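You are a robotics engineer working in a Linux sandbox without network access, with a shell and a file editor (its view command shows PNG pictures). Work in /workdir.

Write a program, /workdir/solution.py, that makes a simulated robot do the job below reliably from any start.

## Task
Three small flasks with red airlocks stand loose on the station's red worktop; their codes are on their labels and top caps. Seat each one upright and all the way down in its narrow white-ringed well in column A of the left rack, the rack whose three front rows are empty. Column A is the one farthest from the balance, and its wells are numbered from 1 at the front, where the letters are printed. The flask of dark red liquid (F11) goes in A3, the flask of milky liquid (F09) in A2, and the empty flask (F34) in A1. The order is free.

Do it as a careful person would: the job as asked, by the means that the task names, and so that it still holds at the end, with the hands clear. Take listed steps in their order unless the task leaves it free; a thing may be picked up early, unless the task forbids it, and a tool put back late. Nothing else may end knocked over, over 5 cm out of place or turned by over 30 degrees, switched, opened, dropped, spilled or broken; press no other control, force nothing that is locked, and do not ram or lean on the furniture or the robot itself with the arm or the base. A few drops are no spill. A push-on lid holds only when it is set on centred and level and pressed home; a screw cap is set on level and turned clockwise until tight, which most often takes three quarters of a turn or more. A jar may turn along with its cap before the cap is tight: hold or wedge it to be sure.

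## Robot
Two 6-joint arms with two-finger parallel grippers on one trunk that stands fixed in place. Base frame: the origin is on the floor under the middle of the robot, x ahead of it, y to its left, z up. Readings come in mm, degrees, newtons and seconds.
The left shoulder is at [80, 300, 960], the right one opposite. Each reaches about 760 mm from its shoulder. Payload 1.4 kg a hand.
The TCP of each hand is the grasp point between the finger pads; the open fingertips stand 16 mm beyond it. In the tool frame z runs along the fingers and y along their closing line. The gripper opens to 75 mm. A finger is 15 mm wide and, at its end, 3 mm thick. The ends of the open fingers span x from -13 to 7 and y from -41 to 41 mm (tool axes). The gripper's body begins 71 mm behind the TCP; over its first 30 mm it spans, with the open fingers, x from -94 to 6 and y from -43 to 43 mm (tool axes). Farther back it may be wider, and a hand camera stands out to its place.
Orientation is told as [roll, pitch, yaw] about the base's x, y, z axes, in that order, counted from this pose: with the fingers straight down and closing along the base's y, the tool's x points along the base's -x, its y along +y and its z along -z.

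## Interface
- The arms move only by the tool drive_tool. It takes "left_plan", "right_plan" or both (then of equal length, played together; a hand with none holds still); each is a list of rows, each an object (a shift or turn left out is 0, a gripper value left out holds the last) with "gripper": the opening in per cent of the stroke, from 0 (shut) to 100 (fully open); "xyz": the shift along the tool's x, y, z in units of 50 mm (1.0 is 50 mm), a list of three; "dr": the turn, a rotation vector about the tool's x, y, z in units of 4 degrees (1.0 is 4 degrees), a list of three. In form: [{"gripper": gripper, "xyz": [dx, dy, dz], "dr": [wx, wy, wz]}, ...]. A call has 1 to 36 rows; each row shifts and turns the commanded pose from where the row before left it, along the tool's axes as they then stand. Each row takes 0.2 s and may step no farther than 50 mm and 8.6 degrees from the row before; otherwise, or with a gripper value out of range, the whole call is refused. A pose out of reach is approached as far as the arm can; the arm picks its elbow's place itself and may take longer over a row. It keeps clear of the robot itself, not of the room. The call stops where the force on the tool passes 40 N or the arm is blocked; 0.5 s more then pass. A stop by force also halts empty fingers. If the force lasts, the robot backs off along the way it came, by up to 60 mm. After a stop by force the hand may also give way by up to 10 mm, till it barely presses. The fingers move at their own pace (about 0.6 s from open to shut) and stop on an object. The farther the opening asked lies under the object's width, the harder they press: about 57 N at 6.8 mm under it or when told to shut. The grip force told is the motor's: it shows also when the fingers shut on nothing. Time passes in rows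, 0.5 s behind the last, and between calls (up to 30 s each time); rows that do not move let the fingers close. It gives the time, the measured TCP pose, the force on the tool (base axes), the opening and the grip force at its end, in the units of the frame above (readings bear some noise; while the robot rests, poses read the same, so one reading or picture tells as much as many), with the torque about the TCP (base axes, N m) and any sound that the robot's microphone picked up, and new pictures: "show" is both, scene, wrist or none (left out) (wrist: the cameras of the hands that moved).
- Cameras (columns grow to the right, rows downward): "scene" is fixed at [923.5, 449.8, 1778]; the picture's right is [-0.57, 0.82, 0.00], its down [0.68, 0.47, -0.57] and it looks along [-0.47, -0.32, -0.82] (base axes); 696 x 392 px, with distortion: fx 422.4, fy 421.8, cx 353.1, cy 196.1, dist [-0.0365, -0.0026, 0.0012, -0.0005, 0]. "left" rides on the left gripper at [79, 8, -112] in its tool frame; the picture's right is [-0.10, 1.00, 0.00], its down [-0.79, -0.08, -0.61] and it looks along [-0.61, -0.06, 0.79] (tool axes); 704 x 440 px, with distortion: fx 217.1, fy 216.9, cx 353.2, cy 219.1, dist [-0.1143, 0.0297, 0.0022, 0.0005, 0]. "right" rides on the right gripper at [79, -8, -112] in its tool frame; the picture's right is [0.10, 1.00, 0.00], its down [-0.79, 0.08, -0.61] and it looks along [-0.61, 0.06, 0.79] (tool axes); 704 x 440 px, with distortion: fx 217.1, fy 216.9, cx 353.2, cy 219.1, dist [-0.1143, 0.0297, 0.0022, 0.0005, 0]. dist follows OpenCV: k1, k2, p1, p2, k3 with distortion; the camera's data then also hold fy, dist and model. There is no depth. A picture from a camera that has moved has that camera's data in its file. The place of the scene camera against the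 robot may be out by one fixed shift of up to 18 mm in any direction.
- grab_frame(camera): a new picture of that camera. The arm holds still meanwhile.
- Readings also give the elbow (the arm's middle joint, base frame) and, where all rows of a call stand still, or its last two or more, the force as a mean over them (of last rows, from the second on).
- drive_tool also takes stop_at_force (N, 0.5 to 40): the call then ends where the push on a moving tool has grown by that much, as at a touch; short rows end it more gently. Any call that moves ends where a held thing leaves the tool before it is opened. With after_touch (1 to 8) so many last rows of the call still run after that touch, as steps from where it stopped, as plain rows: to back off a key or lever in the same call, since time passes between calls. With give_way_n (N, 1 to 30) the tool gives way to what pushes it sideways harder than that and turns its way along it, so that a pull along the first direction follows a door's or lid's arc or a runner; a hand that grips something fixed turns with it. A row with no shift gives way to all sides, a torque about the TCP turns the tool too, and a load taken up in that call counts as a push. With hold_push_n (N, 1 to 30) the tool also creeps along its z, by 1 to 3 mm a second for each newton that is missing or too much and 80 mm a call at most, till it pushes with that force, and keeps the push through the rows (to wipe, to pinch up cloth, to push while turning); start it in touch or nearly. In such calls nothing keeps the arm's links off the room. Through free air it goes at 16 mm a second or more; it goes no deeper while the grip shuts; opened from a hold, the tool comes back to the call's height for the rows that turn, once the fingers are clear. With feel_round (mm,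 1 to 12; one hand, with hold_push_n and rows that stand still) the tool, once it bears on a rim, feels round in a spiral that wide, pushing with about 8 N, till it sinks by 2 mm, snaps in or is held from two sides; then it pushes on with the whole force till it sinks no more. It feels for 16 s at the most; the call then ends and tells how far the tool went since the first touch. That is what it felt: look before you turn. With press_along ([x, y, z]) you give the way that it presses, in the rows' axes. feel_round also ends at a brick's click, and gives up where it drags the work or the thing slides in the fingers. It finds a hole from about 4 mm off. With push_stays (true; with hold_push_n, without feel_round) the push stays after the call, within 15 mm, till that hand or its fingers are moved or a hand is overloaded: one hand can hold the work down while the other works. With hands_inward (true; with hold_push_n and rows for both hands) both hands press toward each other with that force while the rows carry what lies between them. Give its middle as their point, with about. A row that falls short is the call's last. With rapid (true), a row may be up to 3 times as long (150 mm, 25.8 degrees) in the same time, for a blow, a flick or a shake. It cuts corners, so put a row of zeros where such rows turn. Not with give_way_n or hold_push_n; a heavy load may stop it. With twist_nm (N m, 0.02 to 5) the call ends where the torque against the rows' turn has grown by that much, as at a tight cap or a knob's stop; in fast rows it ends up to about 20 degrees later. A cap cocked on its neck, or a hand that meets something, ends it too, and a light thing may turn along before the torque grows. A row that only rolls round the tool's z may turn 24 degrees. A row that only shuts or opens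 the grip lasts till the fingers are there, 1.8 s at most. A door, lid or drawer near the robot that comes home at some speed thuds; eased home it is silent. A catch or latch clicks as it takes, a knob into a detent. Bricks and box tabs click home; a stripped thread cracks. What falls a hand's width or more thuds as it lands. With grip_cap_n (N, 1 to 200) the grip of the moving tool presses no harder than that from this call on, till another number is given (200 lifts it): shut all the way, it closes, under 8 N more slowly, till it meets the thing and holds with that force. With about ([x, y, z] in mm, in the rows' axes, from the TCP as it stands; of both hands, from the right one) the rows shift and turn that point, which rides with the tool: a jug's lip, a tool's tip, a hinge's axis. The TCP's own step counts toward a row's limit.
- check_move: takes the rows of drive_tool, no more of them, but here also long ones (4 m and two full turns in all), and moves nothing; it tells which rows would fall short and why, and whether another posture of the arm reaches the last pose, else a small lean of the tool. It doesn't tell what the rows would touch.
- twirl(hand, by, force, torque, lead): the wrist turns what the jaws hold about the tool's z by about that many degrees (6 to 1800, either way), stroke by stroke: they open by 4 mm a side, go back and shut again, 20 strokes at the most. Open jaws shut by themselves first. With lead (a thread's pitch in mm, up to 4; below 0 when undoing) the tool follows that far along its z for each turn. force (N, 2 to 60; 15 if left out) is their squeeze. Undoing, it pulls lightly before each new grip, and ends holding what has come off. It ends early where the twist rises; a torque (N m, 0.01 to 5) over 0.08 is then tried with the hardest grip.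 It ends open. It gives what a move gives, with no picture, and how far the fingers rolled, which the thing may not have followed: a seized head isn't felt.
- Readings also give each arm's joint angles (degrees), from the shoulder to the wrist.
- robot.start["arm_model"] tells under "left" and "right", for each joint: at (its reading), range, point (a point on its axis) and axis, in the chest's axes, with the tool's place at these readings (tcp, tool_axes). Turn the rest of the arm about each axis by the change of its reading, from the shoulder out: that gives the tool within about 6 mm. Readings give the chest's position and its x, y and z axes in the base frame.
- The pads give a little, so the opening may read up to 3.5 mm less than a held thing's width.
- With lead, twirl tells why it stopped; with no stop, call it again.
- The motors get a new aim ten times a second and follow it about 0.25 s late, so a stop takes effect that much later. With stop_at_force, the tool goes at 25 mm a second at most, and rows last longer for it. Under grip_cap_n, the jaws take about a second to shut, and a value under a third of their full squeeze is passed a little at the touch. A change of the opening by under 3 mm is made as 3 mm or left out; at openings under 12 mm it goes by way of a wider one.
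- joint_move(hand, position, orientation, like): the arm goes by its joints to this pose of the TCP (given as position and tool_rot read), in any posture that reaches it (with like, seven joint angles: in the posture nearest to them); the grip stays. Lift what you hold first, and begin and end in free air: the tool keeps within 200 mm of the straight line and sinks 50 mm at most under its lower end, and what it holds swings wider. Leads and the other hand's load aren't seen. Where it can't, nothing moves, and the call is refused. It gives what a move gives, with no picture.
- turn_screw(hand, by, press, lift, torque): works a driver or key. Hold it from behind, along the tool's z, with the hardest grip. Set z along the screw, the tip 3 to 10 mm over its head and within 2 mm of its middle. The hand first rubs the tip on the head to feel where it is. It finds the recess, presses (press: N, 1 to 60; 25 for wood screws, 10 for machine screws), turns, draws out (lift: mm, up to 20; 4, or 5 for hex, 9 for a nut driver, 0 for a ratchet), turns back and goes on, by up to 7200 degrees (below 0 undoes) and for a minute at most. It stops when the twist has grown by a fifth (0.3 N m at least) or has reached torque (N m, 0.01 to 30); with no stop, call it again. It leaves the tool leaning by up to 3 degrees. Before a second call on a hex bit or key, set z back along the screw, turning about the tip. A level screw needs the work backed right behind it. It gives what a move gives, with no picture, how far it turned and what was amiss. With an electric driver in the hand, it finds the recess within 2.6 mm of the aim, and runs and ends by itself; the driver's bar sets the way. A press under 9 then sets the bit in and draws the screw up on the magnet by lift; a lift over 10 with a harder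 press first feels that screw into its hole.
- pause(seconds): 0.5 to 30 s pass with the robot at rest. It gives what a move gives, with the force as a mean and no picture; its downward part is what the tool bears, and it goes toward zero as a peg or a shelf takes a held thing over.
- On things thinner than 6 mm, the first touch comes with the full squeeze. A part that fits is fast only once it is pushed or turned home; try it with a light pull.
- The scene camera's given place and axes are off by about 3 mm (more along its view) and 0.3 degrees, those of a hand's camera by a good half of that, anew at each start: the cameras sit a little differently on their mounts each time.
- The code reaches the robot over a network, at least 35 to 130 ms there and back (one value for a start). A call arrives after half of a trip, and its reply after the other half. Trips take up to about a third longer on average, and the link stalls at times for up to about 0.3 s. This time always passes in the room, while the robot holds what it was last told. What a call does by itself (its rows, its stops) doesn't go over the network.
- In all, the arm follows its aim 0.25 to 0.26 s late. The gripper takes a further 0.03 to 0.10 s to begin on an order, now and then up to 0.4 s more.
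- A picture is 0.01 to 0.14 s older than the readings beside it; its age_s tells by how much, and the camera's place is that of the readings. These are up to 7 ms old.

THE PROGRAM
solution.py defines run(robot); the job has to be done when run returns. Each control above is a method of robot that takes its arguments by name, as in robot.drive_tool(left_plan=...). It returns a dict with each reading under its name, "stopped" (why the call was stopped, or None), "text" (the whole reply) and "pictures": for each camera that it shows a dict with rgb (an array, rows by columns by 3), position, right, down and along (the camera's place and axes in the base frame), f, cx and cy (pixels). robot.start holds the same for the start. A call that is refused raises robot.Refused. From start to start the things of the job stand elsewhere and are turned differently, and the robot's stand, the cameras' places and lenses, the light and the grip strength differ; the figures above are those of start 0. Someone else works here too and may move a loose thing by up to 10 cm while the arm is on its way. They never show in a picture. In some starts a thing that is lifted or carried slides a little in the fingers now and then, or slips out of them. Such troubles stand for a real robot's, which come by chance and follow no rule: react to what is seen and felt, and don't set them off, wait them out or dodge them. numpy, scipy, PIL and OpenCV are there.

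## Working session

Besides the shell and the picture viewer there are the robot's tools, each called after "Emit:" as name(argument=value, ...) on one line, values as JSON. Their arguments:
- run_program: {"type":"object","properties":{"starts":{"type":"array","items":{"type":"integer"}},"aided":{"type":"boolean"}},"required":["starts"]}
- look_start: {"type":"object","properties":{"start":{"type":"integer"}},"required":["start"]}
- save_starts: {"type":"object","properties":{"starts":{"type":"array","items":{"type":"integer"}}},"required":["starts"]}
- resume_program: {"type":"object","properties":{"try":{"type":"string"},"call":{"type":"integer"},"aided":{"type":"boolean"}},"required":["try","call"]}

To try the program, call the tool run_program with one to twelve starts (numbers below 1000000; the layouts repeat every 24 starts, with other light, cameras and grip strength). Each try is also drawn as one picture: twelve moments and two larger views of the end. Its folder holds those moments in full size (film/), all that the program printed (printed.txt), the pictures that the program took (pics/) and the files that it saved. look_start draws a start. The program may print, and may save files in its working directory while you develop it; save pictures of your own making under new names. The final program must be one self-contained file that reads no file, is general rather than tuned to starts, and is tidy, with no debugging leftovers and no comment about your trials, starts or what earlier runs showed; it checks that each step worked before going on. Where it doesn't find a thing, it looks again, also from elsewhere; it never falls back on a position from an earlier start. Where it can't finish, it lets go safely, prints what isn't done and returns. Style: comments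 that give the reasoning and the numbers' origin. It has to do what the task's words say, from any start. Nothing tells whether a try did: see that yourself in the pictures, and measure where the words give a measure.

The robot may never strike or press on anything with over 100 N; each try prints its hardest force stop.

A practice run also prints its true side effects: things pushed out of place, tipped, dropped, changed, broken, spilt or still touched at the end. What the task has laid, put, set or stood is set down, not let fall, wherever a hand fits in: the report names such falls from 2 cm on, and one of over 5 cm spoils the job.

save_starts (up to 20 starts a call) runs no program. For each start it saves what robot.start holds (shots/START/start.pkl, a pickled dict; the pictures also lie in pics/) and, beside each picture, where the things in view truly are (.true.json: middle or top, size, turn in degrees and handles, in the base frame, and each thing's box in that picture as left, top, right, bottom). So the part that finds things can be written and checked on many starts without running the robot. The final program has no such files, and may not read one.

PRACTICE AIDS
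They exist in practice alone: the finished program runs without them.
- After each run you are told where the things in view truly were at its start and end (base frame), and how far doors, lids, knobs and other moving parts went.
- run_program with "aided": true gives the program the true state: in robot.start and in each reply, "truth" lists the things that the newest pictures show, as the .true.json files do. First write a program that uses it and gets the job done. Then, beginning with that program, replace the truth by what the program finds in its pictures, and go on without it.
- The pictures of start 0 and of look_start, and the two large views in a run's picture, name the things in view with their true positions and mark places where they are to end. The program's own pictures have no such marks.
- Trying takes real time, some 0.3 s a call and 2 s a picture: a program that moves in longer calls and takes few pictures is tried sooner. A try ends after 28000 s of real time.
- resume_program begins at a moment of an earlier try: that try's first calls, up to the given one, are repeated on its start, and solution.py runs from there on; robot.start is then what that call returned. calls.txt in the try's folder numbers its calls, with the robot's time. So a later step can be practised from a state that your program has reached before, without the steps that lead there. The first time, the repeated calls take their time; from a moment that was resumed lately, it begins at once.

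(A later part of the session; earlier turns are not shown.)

Emit:
run_program(starts=[1023,1024,1025,1026,1027,1028,1029,1030,1031,1032,1033,1036])

```text
start 1023: the program ran to its end; ended at 174 s after 118 calls; force stops 0; side effects: none; picture: runs/044_start1023/film.png
truly, at the start (base frame, mm): small fermentation flask middle [561.0, -107.0, 939.0], turned 135.0 degrees; left rack well A3 top [659.0, 430.0, 893.0], turned -45.0 degrees; small fermentation flask middle [460.0, 77.0, 939.0], turned -124.0 degrees; left rack well A2 top [596.0, 367.0, 893.0], turned -45.0 degrees; small fermentation flask middle [351.0, 206.0, 939.0], turned -83.0 degrees; left rack well A1 top [533.0, 304.0, 893.0], turned -45.0 degrees; left coolant valve middle [416.0, 390.0, 890.0], turned to 0.0 degrees (shut 0.0, open 90.0); left rack cable middle [500.0, 433.0, 907.0]; airlock middle [362.0, 208.0, 1041.0], turned -83.0 degrees; vent cap middle [362.0, 208.0, 1076.0], turned -83.0 degrees; airlock middle [553.0, -115.0, 1041.0], turned 135.0 degrees; vent cap middle [553.0, -115.0, 1077.0], turned 135.0 degrees; airlock middle [470.0, 71.0, 1044.0], turned -124.0 degrees; vent cap middle [470.0, 71.0, 1082.0], turned -124.0 degrees
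truly, at the end (base frame, mm): small fermentation flask middle [660.0, 441.0, 972.0], turned -172.0 degrees; left rack well A3 top [659.0, 430.0, 893.0], turned -45.0 degrees; small fermentation flask middle [588.0, 369.0, 972.0], turned -92.0 degrees; left rack well A2 top [596.0, 367.0, 893.0], turned -45.0 degrees; small fermentation flask middle [526.0, 300.0, 972.0], turned -61.0 degrees; left rack well A1 top [533.0, 304.0, 893.0], turned -45.0 degrees; vent cap middle [535.0, 305.0, 1109.0], turned -61.0 degrees; airlock middle [535.0, 305.0, 1074.0], turned -61.0 degrees; vent cap middle [599.0, 369.0, 1115.0], turned -92.0 degrees; airlock middle [599.0, 369.0, 1077.0], turned -92.0 degrees; left coolant valve middle [416.0, 390.0, 890.0], turned to 0.0 degrees (shut 0.0, open 90.0); left rack cable middle [500.0, 433.0, 907.0]; vent cap middle [662.0, 429.0, 1110.0], turned -172.0 degrees; airlock middle [662.0, 429.0, 1074.0], turned -172.0 degrees
truly, parts that move: left coolant valve turns from 0 (shut) to 90 (open) degrees: 0 at the start, 0 to 0 on the way, 0 at the end; balance tare key slides from 0 (shut) to 2 (open) mm: -0 at the start, -0 to -0 on the way, -0 at the end; balance power key slides from 0 (shut) to 2 (open) mm: -0 at the start, -0 to -0 on the way, -0 at the end
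F11 in A3: seated
F09 in A2: seated
F34 in A1: seated

start 1024: the program ran to its end; ended at 201 s after 121 calls; force stops 0; side effects: none; picture: runs/044_start1024/film.png
truly, at the start (base frame, mm): small fermentation flask middle [494.0, -15.0, 939.0], turned -43.0 degrees; small fermentation flask middle [545.0, 96.0, 939.0], turned -88.0 degrees; left rack well A2 top [596.0, 367.0, 893.0], turned -45.0 degrees; small fermentation flask middle [287.0, 144.0, 939.0], turned 38.0 degrees; left rack well A1 top [533.0, 304.0, 893.0], turned -45.0 degrees; left coolant valve middle [416.0, 390.0, 890.0], turned to 0.0 degrees (shut 0.0, open 90.0); airlock middle [280.0, 153.0, 1041.0], turned 38.0 degrees; left rack cable middle [500.0, 433.0, 907.0]; vent cap middle [280.0, 153.0, 1076.0], turned 38.0 degrees; airlock middle [502.0, -7.0, 1041.0], turned -43.0 degrees; airlock middle [556.0, 97.0, 1044.0], turned -88.0 degrees; vent cap middle [502.0, -7.0, 1077.0], turned -43.0 degrees; vent cap middle [556.0, 97.0, 1082.0], turned -88.0 degrees
truly, at the end (base frame, mm): small fermentation flask middle [662.0, 421.0, 972.0], turned 4.0 degrees; small fermentation flask middle [589.0, 361.0, 972.0], turned -59.0 degrees; left rack well A2 top [596.0, 367.0, 893.0], turned -45.0 degrees; small fermentation flask middle [546.0, 304.0, 972.0], turned 96.0 degrees; left rack well A1 top [533.0, 304.0, 893.0], turned -45.0 degrees; vent cap middle [535.0, 303.0, 1109.0], turned 96.0 degrees; airlock middle [535.0, 303.0, 1074.0], turned 96.0 degrees; vent cap middle [599.0, 367.0, 1115.0], turned -59.0 degrees; airlock middle [599.0, 367.0, 1077.0], turned -59.0 degrees; left coolant valve middle [416.0, 390.0, 890.0], turned to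 0.0 degrees (shut 0.0, open 90.0); left rack cable middle [500.0, 433.0, 907.0]; vent cap middle [661.0, 432.0, 1110.0], turned 4.0 degrees; airlock middle [661.0, 432.0, 1074.0], turned 4.0 degrees
truly, parts that move: left coolant valve turns from 0 (shut) to 90 (open) degrees: 0 at the start, 0 to 0 on the way, 0 at the end; balance tare key slides from 0 (shut) to 2 (open) mm: -0 at the start, -0 to -0 on the way, -0 at the end; balance power key slides from 0 (shut) to 2 (open) mm: -0 at the start, -0 to -0 on the way, -0 at the end
F11 in A3: seated
F09 in A2: seated
F34 in A1: seated

start 1025: the program ran to its end; ended at 195 s after 127 calls; force stops 0; side effects: none; picture: runs/044_start1025/film.png
truly, at the start (base frame, mm): small fermentation flask middle [588.0, 15.0, 939.0], turned -39.0 degrees; small fermentation flask middle [450.0, 55.0, 939.0], turned 162.0 degrees; small fermentation flask middle [380.0, 168.0, 939.0], turned 15.0 degrees; airlock middle [377.0, 179.0, 1041.0], turned 15.0 degrees; left rack cable middle [500.0, 433.0, 907.0]; vent cap middle [377.0, 179.0, 1076.0], turned 15.0 degrees; airlock middle [447.0, 44.0, 1044.0], turned 162.0 degrees; vent cap middle [447.0, 44.0, 1082.0], turned 162.0 degrees; airlock middle [595.0, 24.0, 1041.0], turned -39.0 degrees; vent cap middle [595.0, 24.0, 1077.0], turned -39.0 degrees
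truly, at the end (base frame, mm): small fermentation flask middle [666.0, 418.0, 972.0], turned 19.0 degrees; small fermentation flask middle [596.0, 378.0, 972.0], turned -162.0 degrees; left rack well A2 top [596.0, 367.0, 893.0], turned -45.0 degrees; small fermentation flask middle [541.0, 295.0, 972.0], turned 36.0 degrees; left rack well A1 top [533.0, 304.0, 893.0], turned -45.0 degrees; vent cap middle [534.0, 304.0, 1109.0], turned 36.0 degrees; airlock middle [534.0, 304.0, 1074.0], turned 36.0 degrees; vent cap middle [599.0, 367.0, 1115.0], turned -162.0 degrees; airlock middle [599.0, 367.0, 1077.0], turned -162.0 degrees; left coolant valve middle [416.0, 390.0, 890.0], turned to 0.0 degrees (shut 0.0, open 90.0); left rack cable middle [500.0, 433.0, 907.0]; vent cap middle [662.0, 429.0, 1110.0], turned 19.0 degrees; airlock middle [662.0, 429.0, 1074.0], turned 19.0 degrees
truly, parts that move: left coolant valve turns from 0 (shut) to 90 (open) degrees: 0 at the start, 0 to 0 on the way, 0 at the end; balance tare key slides from 0 (shut) to 2 (open) mm: -0 at the start, -0 to -0 on the way, -0 at the end; balance power key slides from 0 (shut) to 2 (open) mm: -0 at the start, -0 to -0 on the way, -0 at the end
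F11 in A3: seated
F09 in A2: seated
F34 in A1: seated

start 1026: the program ran to its end; ended at 173 s after 117 calls; force stops 0; side effects: none; picture: runs/044_start1026/film.png
truly, at the start (base frame, mm): small fermentation flask middle [564.0, -84.0, 939.0], turned 178.0 degrees; small fermentation flask middle [446.0, 110.0, 939.0], turned -176.0 degrees; left rack well A2 top [596.0, 367.0, 893.0], turned -45.0 degrees; small fermentation flask middle [416.0, 246.0, 939.0], turned -117.0 degrees; left coolant valve middle [416.0, 390.0, 890.0], turned to 0.0 degrees (shut 0.0, open 90.0); left rack cable middle [500.0, 433.0, 907.0]; airlock middle [426.0, 241.0, 1041.0], turned -117.0 degrees; vent cap middle [426.0, 241.0, 1076.0], turned -117.0 degrees; airlock middle [564.0, -95.0, 1041.0], turned 178.0 degrees; vent cap middle [564.0, -95.0, 1077.0], turned 178.0 degrees; airlock middle [447.0, 99.0, 1044.0], turned -176.0 degrees; vent cap middle [447.0, 99.0, 1082.0], turned -176.0 degrees
truly, at the end (base frame, mm): small fermentation flask middle [654.0, 436.0, 972.0], turned -132.0 degrees; small fermentation flask middle [592.0, 375.0, 972.0], turned -142.0 degrees; left rack well A2 top [596.0, 367.0, 893.0], turned -45.0 degrees; small fermentation flask middle [525.0, 307.0, 972.0], turned -107.0 degrees; left rack well A1 top [533.0, 304.0, 893.0], turned -45.0 degrees; vent cap middle [535.0, 303.0, 1109.0], turned -107.0 degrees; airlock middle [535.0, 303.0, 1074.0], turned -107.0 degrees; vent cap middle [599.0, 367.0, 1115.0], turned -142.0 degrees; airlock middle [599.0, 367.0, 1077.0], turned -142.0 degrees; left coolant valve middle [416.0, 390.0, 890.0], turned to 0.0 degrees (shut 0.0, open 90.0); left rack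 cable middle [500.0, 433.0, 907.0]; vent cap middle [662.0, 429.0, 1110.0], turned -132.0 degrees; airlock middle [662.0, 429.0, 1074.0], turned -132.0 degrees
truly, parts that move: left coolant valve turns from 0 (shut) to 90 (open) degrees: 0 at the start, 0 to 0 on the way, 0 at the end; balance tare key slides from 0 (shut) to 2 (open) mm: -0 at the start, -0 to -0 on the way, -0 at the end; balance power key slides from 0 (shut) to 2 (open) mm: -0 at the start, -0 to -0 on the way, -0 at the end
F11 in A3: seated
F09 in A2: seated
F34 in A1: seated

start 1027: the program ran to its end; ended at 194 s after 124 calls; force stops 0; side effects: none; picture: runs/044_start1027/film.png
truly, at the start (base frame, mm): small fermentation flask middle [462.0, 1.0, 939.0], turned 177.0 degrees; small fermentation flask middle [509.0, 113.0, 939.0], turned 74.0 degrees; small fermentation flask middle [414.0, 201.0, 939.0], turned 104.0 degrees; airlock middle [403.0, 198.0, 1041.0], turned 104.0 degrees; left rack cable middle [500.0, 433.0, 907.0]; vent cap middle [403.0, 198.0, 1076.0], turned 104.0 degrees; airlock middle [498.0, 116.0, 1044.0], turned 74.0 degrees; vent cap middle [498.0, 116.0, 1082.0], turned 74.0 degrees; airlock middle [461.0, -10.0, 1041.0], turned 177.0 degrees; vent cap middle [461.0, -10.0, 1077.0], turned 177.0 degrees
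truly, at the end (base frame, mm): small fermentation flask middle [654.0, 438.0, 972.0], turned -134.0 degrees; small fermentation flask middle [610.0, 365.0, 972.0], turned 83.0 degrees; left rack well A2 top [596.0, 367.0, 893.0], turned -45.0 degrees; small fermentation flask middle [544.0, 311.0, 972.0], turned 122.0 degrees; left rack well A1 top [533.0, 304.0, 893.0], turned -45.0 degrees; vent cap middle [534.0, 305.0, 1109.0], turned 122.0 degrees; airlock middle [534.0, 305.0, 1074.0], turned 122.0 degrees; vent cap middle [599.0, 366.0, 1115.0], turned 84.0 degrees; airlock middle [599.0, 366.0, 1077.0], turned 83.0 degrees; left coolant valve middle [416.0, 390.0, 890.0], turned to 0.0 degrees (shut 0.0, open 90.0); left rack cable middle [500.0, 433.0, 907.0]; vent cap middle [662.0, 430.0, 1110.0], turned -134.0 degrees; airlock middle [662.0, 430.0, 1074.0], turned -134.0 degrees
truly, parts that move: left coolant valve turns from 0 (shut) to 90 (open) degrees: 0 at the start, 0 to 0 on the way, 0 at the end
F11 in A3: seated
F09 in A2: seated
F34 in A1: seated

start 1028: the program ran to its end; ended at 202 s after 130 calls; force stops 0; side effects: none; picture: runs/044_start1028/film.png
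truly, at the start (base frame, mm): small fermentation flask middle [598.0, -112.0, 939.0], turned -24.0 degrees; small fermentation flask middle [565.0, 114.0, 939.0], turned 35.0 degrees; left rack well A2 top [596.0, 367.0, 893.0], turned -45.0 degrees; small fermentation flask middle [437.0, 81.0, 939.0], turned -58.0 degrees; left rack cable middle [500.0, 433.0, 907.0]; airlock middle [446.0, 87.0, 1041.0], turned -58.0 degrees; vent cap middle [446.0, 87.0, 1076.0], turned -58.0 degrees; airlock middle [602.0, -102.0, 1041.0], turned -24.0 degrees; airlock middle [559.0, 123.0, 1044.0], turned 35.0 degrees; vent cap middle [602.0, -102.0, 1077.0], turned -24.0 degrees; vent cap middle [559.0, 123.0, 1082.0], turned 35.0 degrees
truly, at the end (base frame, mm): small fermentation flask middle [666.0, 422.0, 972.0], turned 24.0 degrees; small fermentation flask middle [610.0, 366.0, 972.0], turned 82.0 degrees; left rack well A2 top [596.0, 367.0, 893.0], turned -45.0 degrees; small fermentation flask middle [529.0, 293.0, 972.0], turned -29.0 degrees; left rack well A1 top [533.0, 304.0, 893.0], turned -45.0 degrees; vent cap middle [534.0, 303.0, 1109.0], turned -29.0 degrees; airlock middle [534.0, 303.0, 1074.0], turned -29.0 degrees; vent cap middle [599.0, 367.0, 1115.0], turned 82.0 degrees; airlock middle [599.0, 367.0, 1077.0], turned 82.0 degrees; left coolant valve middle [416.0, 390.0, 890.0], turned to 0.0 degrees (shut 0.0, open 90.0); left rack cable middle [500.0, 433.0, 907.0]; vent cap middle [661.0, 432.0, 1110.0], turned 24.0 degrees; airlock middle [661.0, 432.0, 1074.0], turned 24.0 degrees
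truly, parts that move: left coolant valve turns from 0 (shut) to 90 (open) degrees: 0 at the start, 0 to 0 on the way, 0 at the end; balance tare key slides from 0 (shut) to 2 (open) mm: -0 at the start, -0 to -0 on the way, -0 at the end; balance power key slides from 0 (shut) to 2 (open) mm: -0 at the start, -0 to -0 on the way, -0 at the end
F11 in A3: seated
F09 in A2: seated
F34 in A1: seated

start 1029: the program ran to its end; ended at 247 s after 164 calls; force stops 0; side effects: none; picture: runs/044_start1029/film.png
truly, at the start (base frame, mm): small fermentation flask middle [691.0, -69.0, 939.0], turned -97.0 degrees; small fermentation flask middle [445.0, 100.0, 939.0], turned -144.0 degrees; left rack well A2 top [596.0, 367.0, 893.0], turned -45.0 degrees; small fermentation flask middle [329.0, 125.0, 939.0], turned 145.0 degrees; left rack well A1 top [533.0, 304.0, 893.0], turned -45.0 degrees; left coolant valve middle [416.0, 390.0, 890.0], turned to 0.0 degrees (shut 0.0, open 90.0); left rack cable middle [500.0, 433.0, 907.0]; airlock middle [322.0, 116.0, 1041.0], turned 145.0 degrees; vent cap middle [322.0, 116.0, 1076.0], turned 145.0 degrees; airlock middle [452.0, 91.0, 1044.0], turned -144.0 degrees; vent cap middle [452.0, 91.0, 1082.0], turned -144.0 degrees; airlock middle [702.0, -70.0, 1041.0], turned -97.0 degrees; vent cap middle [702.0, -70.0, 1077.0], turned -97.0 degrees
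truly, at the end (base frame, mm): small fermentation flask middle [653.0, 423.0, 972.0], turned -47.0 degrees; small fermentation flask middle [587.0, 366.0, 972.0], turned -90.0 degrees; left rack well A2 top [596.0, 367.0, 893.0], turned -45.0 degrees; small fermentation flask middle [534.0, 313.0, 972.0], turned -175.0 degrees; left rack well A1 top [533.0, 304.0, 893.0], turned -45.0 degrees; vent cap middle [535.0, 302.0, 1109.0], turned -175.0 degrees; airlock middle [535.0, 302.0, 1074.0], turned -175.0 degrees; vent cap middle [599.0, 366.0, 1115.0], turned -90.0 degrees; airlock middle [599.0, 366.0, 1077.0], turned -90.0 degrees; left coolant valve middle [416.0, 390.0, 890.0], turned to 0.0 degrees (shut 0.0, open 90.0); left rack cable middle [500.0, 433.0, 907.0]; vent cap middle [662.0, 431.0, 1110.0], turned -47.0 degrees; airlock middle [662.0, 431.0, 1074.0], turned -47.0 degrees
truly, parts that move: left coolant valve turns from 0 (shut) to 90 (open) degrees: 0 at the start, 0 to 0 on the way, 0 at the end; balance tare key slides from 0 (shut) to 2 (open) mm: -0 at the start, -0 to -0 on the way, -0 at the end; balance power key slides from 0 (shut) to 2 (open) mm: -0 at the start, -0 to -0 on the way, -0 at the end; balance test key slides from 0 (shut) to 2 (open) mm: -0 at the start, -0 to -0 on the way, -0 at the end
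F11 in A3: seated
F09 in A2: seated
F34 in A1: seated

start 1030: the program ran to its end; ended at 188 s after 116 calls; force stops 0; side effects: none; picture: runs/044_start1030/film.png
truly, at the start (base frame, mm): small fermentation flask middle [495.0, -49.0, 939.0], turned 65.0 degrees; small fermentation flask middle [420.0, 42.0, 939.0], turned -116.0 degrees; left rack well A2 top [596.0, 367.0, 893.0], turned -45.0 degrees; small fermentation flask middle [409.0, 196.0, 939.0], turned -39.0 degrees; left rack well A1 top [533.0, 304.0, 893.0], turned -45.0 degrees; left coolant valve middle [416.0, 390.0, 890.0], turned to 0.0 degrees (shut 0.0, open 90.0); airlock middle [416.0, 205.0, 1041.0], turned -39.0 degrees; left rack cable middle [500.0, 433.0, 907.0]; vent cap middle [416.0, 205.0, 1076.0], turned -39.0 degrees; airlock middle [485.0, -44.0, 1041.0], turned 65.0 degrees; airlock middle [430.0, 37.0, 1044.0], turned -116.0 degrees; vent cap middle [485.0, -44.0, 1077.0], turned 65.0 degrees; vent cap middle [430.0, 37.0, 1082.0], turned -116.0 degrees
truly, at the end (base frame, mm): small fermentation flask middle [672.0, 426.0, 972.0], turned 65.0 degrees; small fermentation flask middle [588.0, 364.0, 972.0], turned -74.0 degrees; left rack well A2 top [596.0, 367.0, 893.0], turned -45.0 degrees; small fermentation flask middle [530.0, 294.0, 972.0], turned -24.0 degrees; left rack well A1 top [533.0, 304.0, 893.0], turned -45.0 degrees; vent cap middle [534.0, 304.0, 1109.0], turned -24.0 degrees; airlock middle [534.0, 304.0, 1074.0], turned -24.0 degrees; vent cap middle [599.0, 367.0, 1115.0], turned -74.0 degrees; airlock middle [599.0, 367.0, 1077.0], turned -74.0 degrees; left coolant valve middle [416.0, 390.0, 890.0],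 turned to 0.0 degrees (shut 0.0, open 90.0); left rack cable middle [500.0, 433.0, 907.0]; vent cap middle [661.0, 431.0, 1110.0], turned 65.0 degrees; airlock middle [661.0, 431.0, 1074.0], turned 65.0 degrees
truly, parts that move: left coolant valve turns from 0 (shut) to 90 (open) degrees: 0 at the start, 0 to 0 on the way, 0 at the end; balance tare key slides from 0 (shut) to 2 (open) mm: -0 at the start, -0 to -0 on the way, -0 at the end
F11 in A3: seated
F09 in A2: seated
F34 in A1: seated

start 1031: the program ran to its end; ended at 288 s after 173 calls; force stops 0; side effects: none; picture: runs/044_start1031/film.png
truly, at the start (base frame, mm): small fermentation flask middle [493.0, -96.0, 939.0], turned -173.0 degrees; small fermentation flask middle [396.0, 157.0, 939.0], turned 23.0 degrees; small fermentation flask middle [461.0, 296.0, 939.0], turned 152.0 degrees; left rack well A1 top [692.0, 238.0, 893.0], turned -90.0 degrees; airlock middle [456.0, 286.0, 1041.0], turned 152.0 degrees; vent cap middle [456.0, 286.0, 1076.0], turned 152.0 degrees; airlock middle [494.0, -107.0, 1041.0], turned -173.0 degrees; airlock middle [392.0, 167.0, 1044.0], turned 23.0 degrees; vent cap middle [494.0, -107.0, 1077.0], turned -173.0 degrees; left coolant valve middle [670.0, 382.0, 890.0], turned to 0.0 degrees (shut 0.0, open 90.0); vent cap middle [392.0, 167.0, 1082.0], turned 23.0 degrees; balance test key middle [683.0, -491.0, 928.0], slid to -0.0 (shut 0.0, open 2.0); balance log key middle [680.0, -520.0, 916.0], slid to -0.0 (shut 0.0, open 2.0); left rack cable middle [760.0, 352.0, 907.0]; balance middle [795.0, -410.0, 920.0], turned -90.0 degrees
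truly, at the end (base frame, mm): small fermentation flask middle [864.0, 246.0, 972.0], turned -136.0 degrees; small fermentation flask middle [791.0, 233.0, 972.0], turned 61.0 degrees; small fermentation flask middle [697.0, 246.0, 972.0], turned 158.0 degrees; vent cap middle [693.0, 236.0, 1109.0], turned 158.0 degrees; airlock middle [693.0, 236.0, 1074.0], turned 158.0 degrees
truly, parts that move: left coolant valve turns from 0 (shut) to 90 (open) degrees: 0 at the start, 0 to 0 on the way, 0 at the end; balance test key slides from 0 (shut) to 2 (open) mm: -0 at the start, -0 to -0 on the way, -0 at the end; balance log key slides from 0 (shut) to 2 (open) mm: -0 at the start, -0 to -0 on the way, -0 at the end; balance tare key slides from 0 (shut) to 2 (open) mm: -0 at the start, -0 to -0 on the way, -0 at the end; balance power key slides from 0 (shut) to 2 (open) mm: -0 at the start, -0 to -0 on the way, -0 at the end
F11 in A3: seated
F09 in A2: seated
F34 in A1: seated

start 1032: the program ran to its end; ended at 189 s after 125 calls; force stops 0; side effects: none; picture: runs/044_start1032/film.png
truly, at the start (base frame, mm): small fermentation flask middle [516.0, -97.0, 939.0], turned -30.0 degrees; small fermentation flask middle [407.0, 46.0, 939.0], turned -70.0 degrees; left rack well A2 top [596.0, 367.0, 893.0], turned -45.0 degrees; small fermentation flask middle [379.0, 195.0, 939.0], turned 19.0 degrees; left coolant valve middle [416.0, 390.0, 890.0], turned to 0.0 degrees (shut 0.0, open 90.0); airlock middle [375.0, 206.0, 1041.0], turned 19.0 degrees; vent cap middle [375.0, 206.0, 1076.0], turned 19.0 degrees; left rack cable middle [500.0, 433.0, 907.0]; airlock middle [522.0, -88.0, 1041.0], turned -30.0 degrees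; vent cap middle [522.0, -88.0, 1077.0], turned -30.0 degrees; airlock middle [417.0, 49.0, 1044.0], turned -70.0 degrees; vent cap middle [417.0, 49.0, 1082.0], turned -70.0 degrees
truly, at the end (base frame, mm): small fermentation flask middle [662.0, 419.0, 972.0], turned 2.0 degrees; small fermentation flask middle [594.0, 357.0, 972.0], turned -27.0 degrees; left rack well A2 top [596.0, 367.0, 893.0], turned -45.0 degrees; small fermentation flask middle [541.0, 294.0, 972.0], turned 37.0 degrees; left rack well A1 top [533.0, 304.0, 893.0], turned -45.0 degrees; vent cap middle [534.0, 303.0, 1109.0], turned 37.0 degrees; airlock middle [534.0, 303.0, 1074.0], turned 37.0 degrees; vent cap middle [599.0, 367.0, 1115.0], turned -27.0 degrees; airlock middle [599.0, 367.0, 1077.0], turned -27.0 degrees; left coolant valve middle [416.0, 390.0, 890.0], turned to 0.0 degrees (shut 0.0, open 90.0); left rack cable middle [500.0, 433.0, 907.0]; vent cap middle [662.0, 430.0, 1110.0], turned 3.0 degrees; airlock middle [662.0, 430.0, 1074.0], turned 2.0 degrees
truly, parts that move: left coolant valve turns from 0 (shut) to 90 (open) degrees: 0 at the start, 0 to 0 on the way, 0 at the end; balance tare key slides from 0 (shut) to 2 (open) mm: -0 at the start, -0 to -0 on the way, -0 at the end; balance power key slides from 0 (shut) to 2 (open) mm: -0 at the start, -0 to -0 on the way, -0 at the end
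F11 in A3: seated
F09 in A2: seated
F34 in A1: seated

start 1033: the program ran to its end; ended at 190 s after 120 calls; force stops 0; side effects: none; picture: runs/044_start1033/film.png
truly, at the start (base frame, mm): small fermentation flask middle [582.0, -63.0, 939.0], turned -2.0 degrees; small fermentation flask middle [423.0, 100.0, 939.0], turned 46.0 degrees; left rack well A2 top [596.0, 367.0, 893.0], turned -45.0 degrees; small fermentation flask middle [345.0, 178.0, 939.0], turned 113.0 degrees; left rack well A1 top [533.0, 304.0, 893.0], turned -45.0 degrees; airlock middle [334.0, 173.0, 1041.0], turned 113.0 degrees; vent cap middle [334.0, 173.0, 1076.0], turned 113.0 degrees; left rack cable middle [500.0, 433.0, 907.0]; airlock middle [415.0, 108.0, 1044.0], turned 46.0 degrees; vent cap middle [415.0, 108.0, 1082.0], turned 46.0 degrees; airlock middle [582.0, -52.0, 1041.0], turned -2.0 degrees; vent cap middle [582.0, -52.0, 1077.0], turned -2.0 degrees
truly, at the end (base frame, mm): small fermentation flask middle [668.0, 422.0, 972.0], turned 34.0 degrees; small fermentation flask middle [605.0, 358.0, 972.0], turned 31.0 degrees; left rack well A2 top [596.0, 367.0, 893.0], turned -45.0 degrees; small fermentation flask middle [542.0, 314.0, 972.0], turned 148.0 degrees; left rack well A1 top [533.0, 304.0, 893.0], turned -45.0 degrees; vent cap middle [536.0, 304.0, 1109.0], turned 148.0 degrees; airlock middle [536.0, 304.0, 1074.0], turned 148.0 degrees; vent cap middle [599.0, 368.0, 1115.0], turned 31.0 degrees; airlock middle [599.0, 368.0, 1077.0], turned 31.0 degrees; left coolant valve middle [416.0, 390.0, 890.0], turned to 0.0 degrees (shut 0.0, open 90.0); left rack cable middle [500.0, 433.0, 907.0]; vent cap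 middle [661.0, 432.0, 1110.0], turned 34.0 degrees; airlock middle [661.0, 432.0, 1074.0], turned 34.0 degrees
truly, parts that move: left coolant valve turns from 0 (shut) to 90 (open) degrees: 0 at the start, 0 to 0 on the way, 0 at the end; balance tare key slides from 0 (shut) to 2 (open) mm: -0 at the start, -0 to -0 on the way, -0 at the end; balance power key slides from 0 (shut) to 2 (open) mm: -0 at the start, -0 to -0 on the way, -0 at the end
F11 in A3: seated
F09 in A2: seated
F34 in A1: seated

start 1036: the program ran to its end; ended at 242 s after 157 calls; force stops 0; side effects: none; picture: runs/044_start1036/film.png
truly, at the start (base frame, mm): small fermentation flask middle [577.0, -110.0, 939.0], turned 77.0 degrees; left rack well A3 top [659.0, 430.0, 893.0], turned -45.0 degrees; small fermentation flask middle [517.0, -7.0, 939.0], turned 159.0 degrees; left rack well A2 top [596.0, 367.0, 893.0], turned -45.0 degrees; small fermentation flask middle [295.0, 162.0, 939.0], turned 16.0 degrees; left rack well A1 top [533.0, 304.0, 893.0], turned -45.0 degrees; airlock middle [292.0, 173.0, 1041.0], turned 16.0 degrees; vent cap middle [292.0, 173.0, 1076.0], turned 16.0 degrees; left rack cable middle [500.0, 433.0, 907.0]; airlock middle [566.0, -107.0, 1041.0], turned 77.0 degrees; vent cap middle [566.0, -107.0, 1077.0], turned 77.0 degrees; airlock middle [513.0, -18.0, 1044.0], turned 159.0 degrees; vent cap middle [513.0, -18.0, 1082.0], turned 159.0 degrees
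truly, at the end (base frame, mm): small fermentation flask middle [670.0, 436.0, 972.0], turned 108.0 degrees; left rack well A3 top [659.0, 430.0, 893.0], turned -45.0 degrees; small fermentation flask middle [595.0, 378.0, 972.0], turned -159.0 degrees; left rack well A2 top [596.0, 367.0, 893.0], turned -45.0 degrees; small fermentation flask middle [545.0, 299.0, 972.0], turned 69.0 degrees; left rack well A1 top [533.0, 304.0, 893.0], turned -45.0 degrees; vent cap middle [535.0, 303.0, 1109.0], turned 69.0 degrees; airlock middle [535.0, 303.0, 1074.0], turned 69.0 degrees; vent cap middle [599.0, 367.0, 1115.0], turned -159.0 degrees; airlock middle [599.0, 367.0, 1077.0], turned -159.0 degrees; left coolant valve middle [416.0, 390.0, 890.0], turned to 0.0 degrees (shut 0.0, open 90.0); left rack cable middle [500.0, 433.0, 907.0]; vent cap middle [659.0, 432.0, 1110.0], turned 108.0 degrees; airlock middle [659.0, 432.0, 1074.0], turned 108.0 degrees
truly, parts that move: left coolant valve turns from 0 (shut) to 90 (open) degrees: 0 at the start, 0 to 0 on the way, 0 at the end; balance tare key slides from 0 (shut) to 2 (open) mm: -0 at the start, -0 to -0 on the way, -0 at the end; balance power key slides from 0 (shut) to 2 (open) mm: -0 at the start, -0 to -0 on the way, -0 at the end
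F11 in A3: seated
F09 in A2: seated
F34 in A1: seated
```

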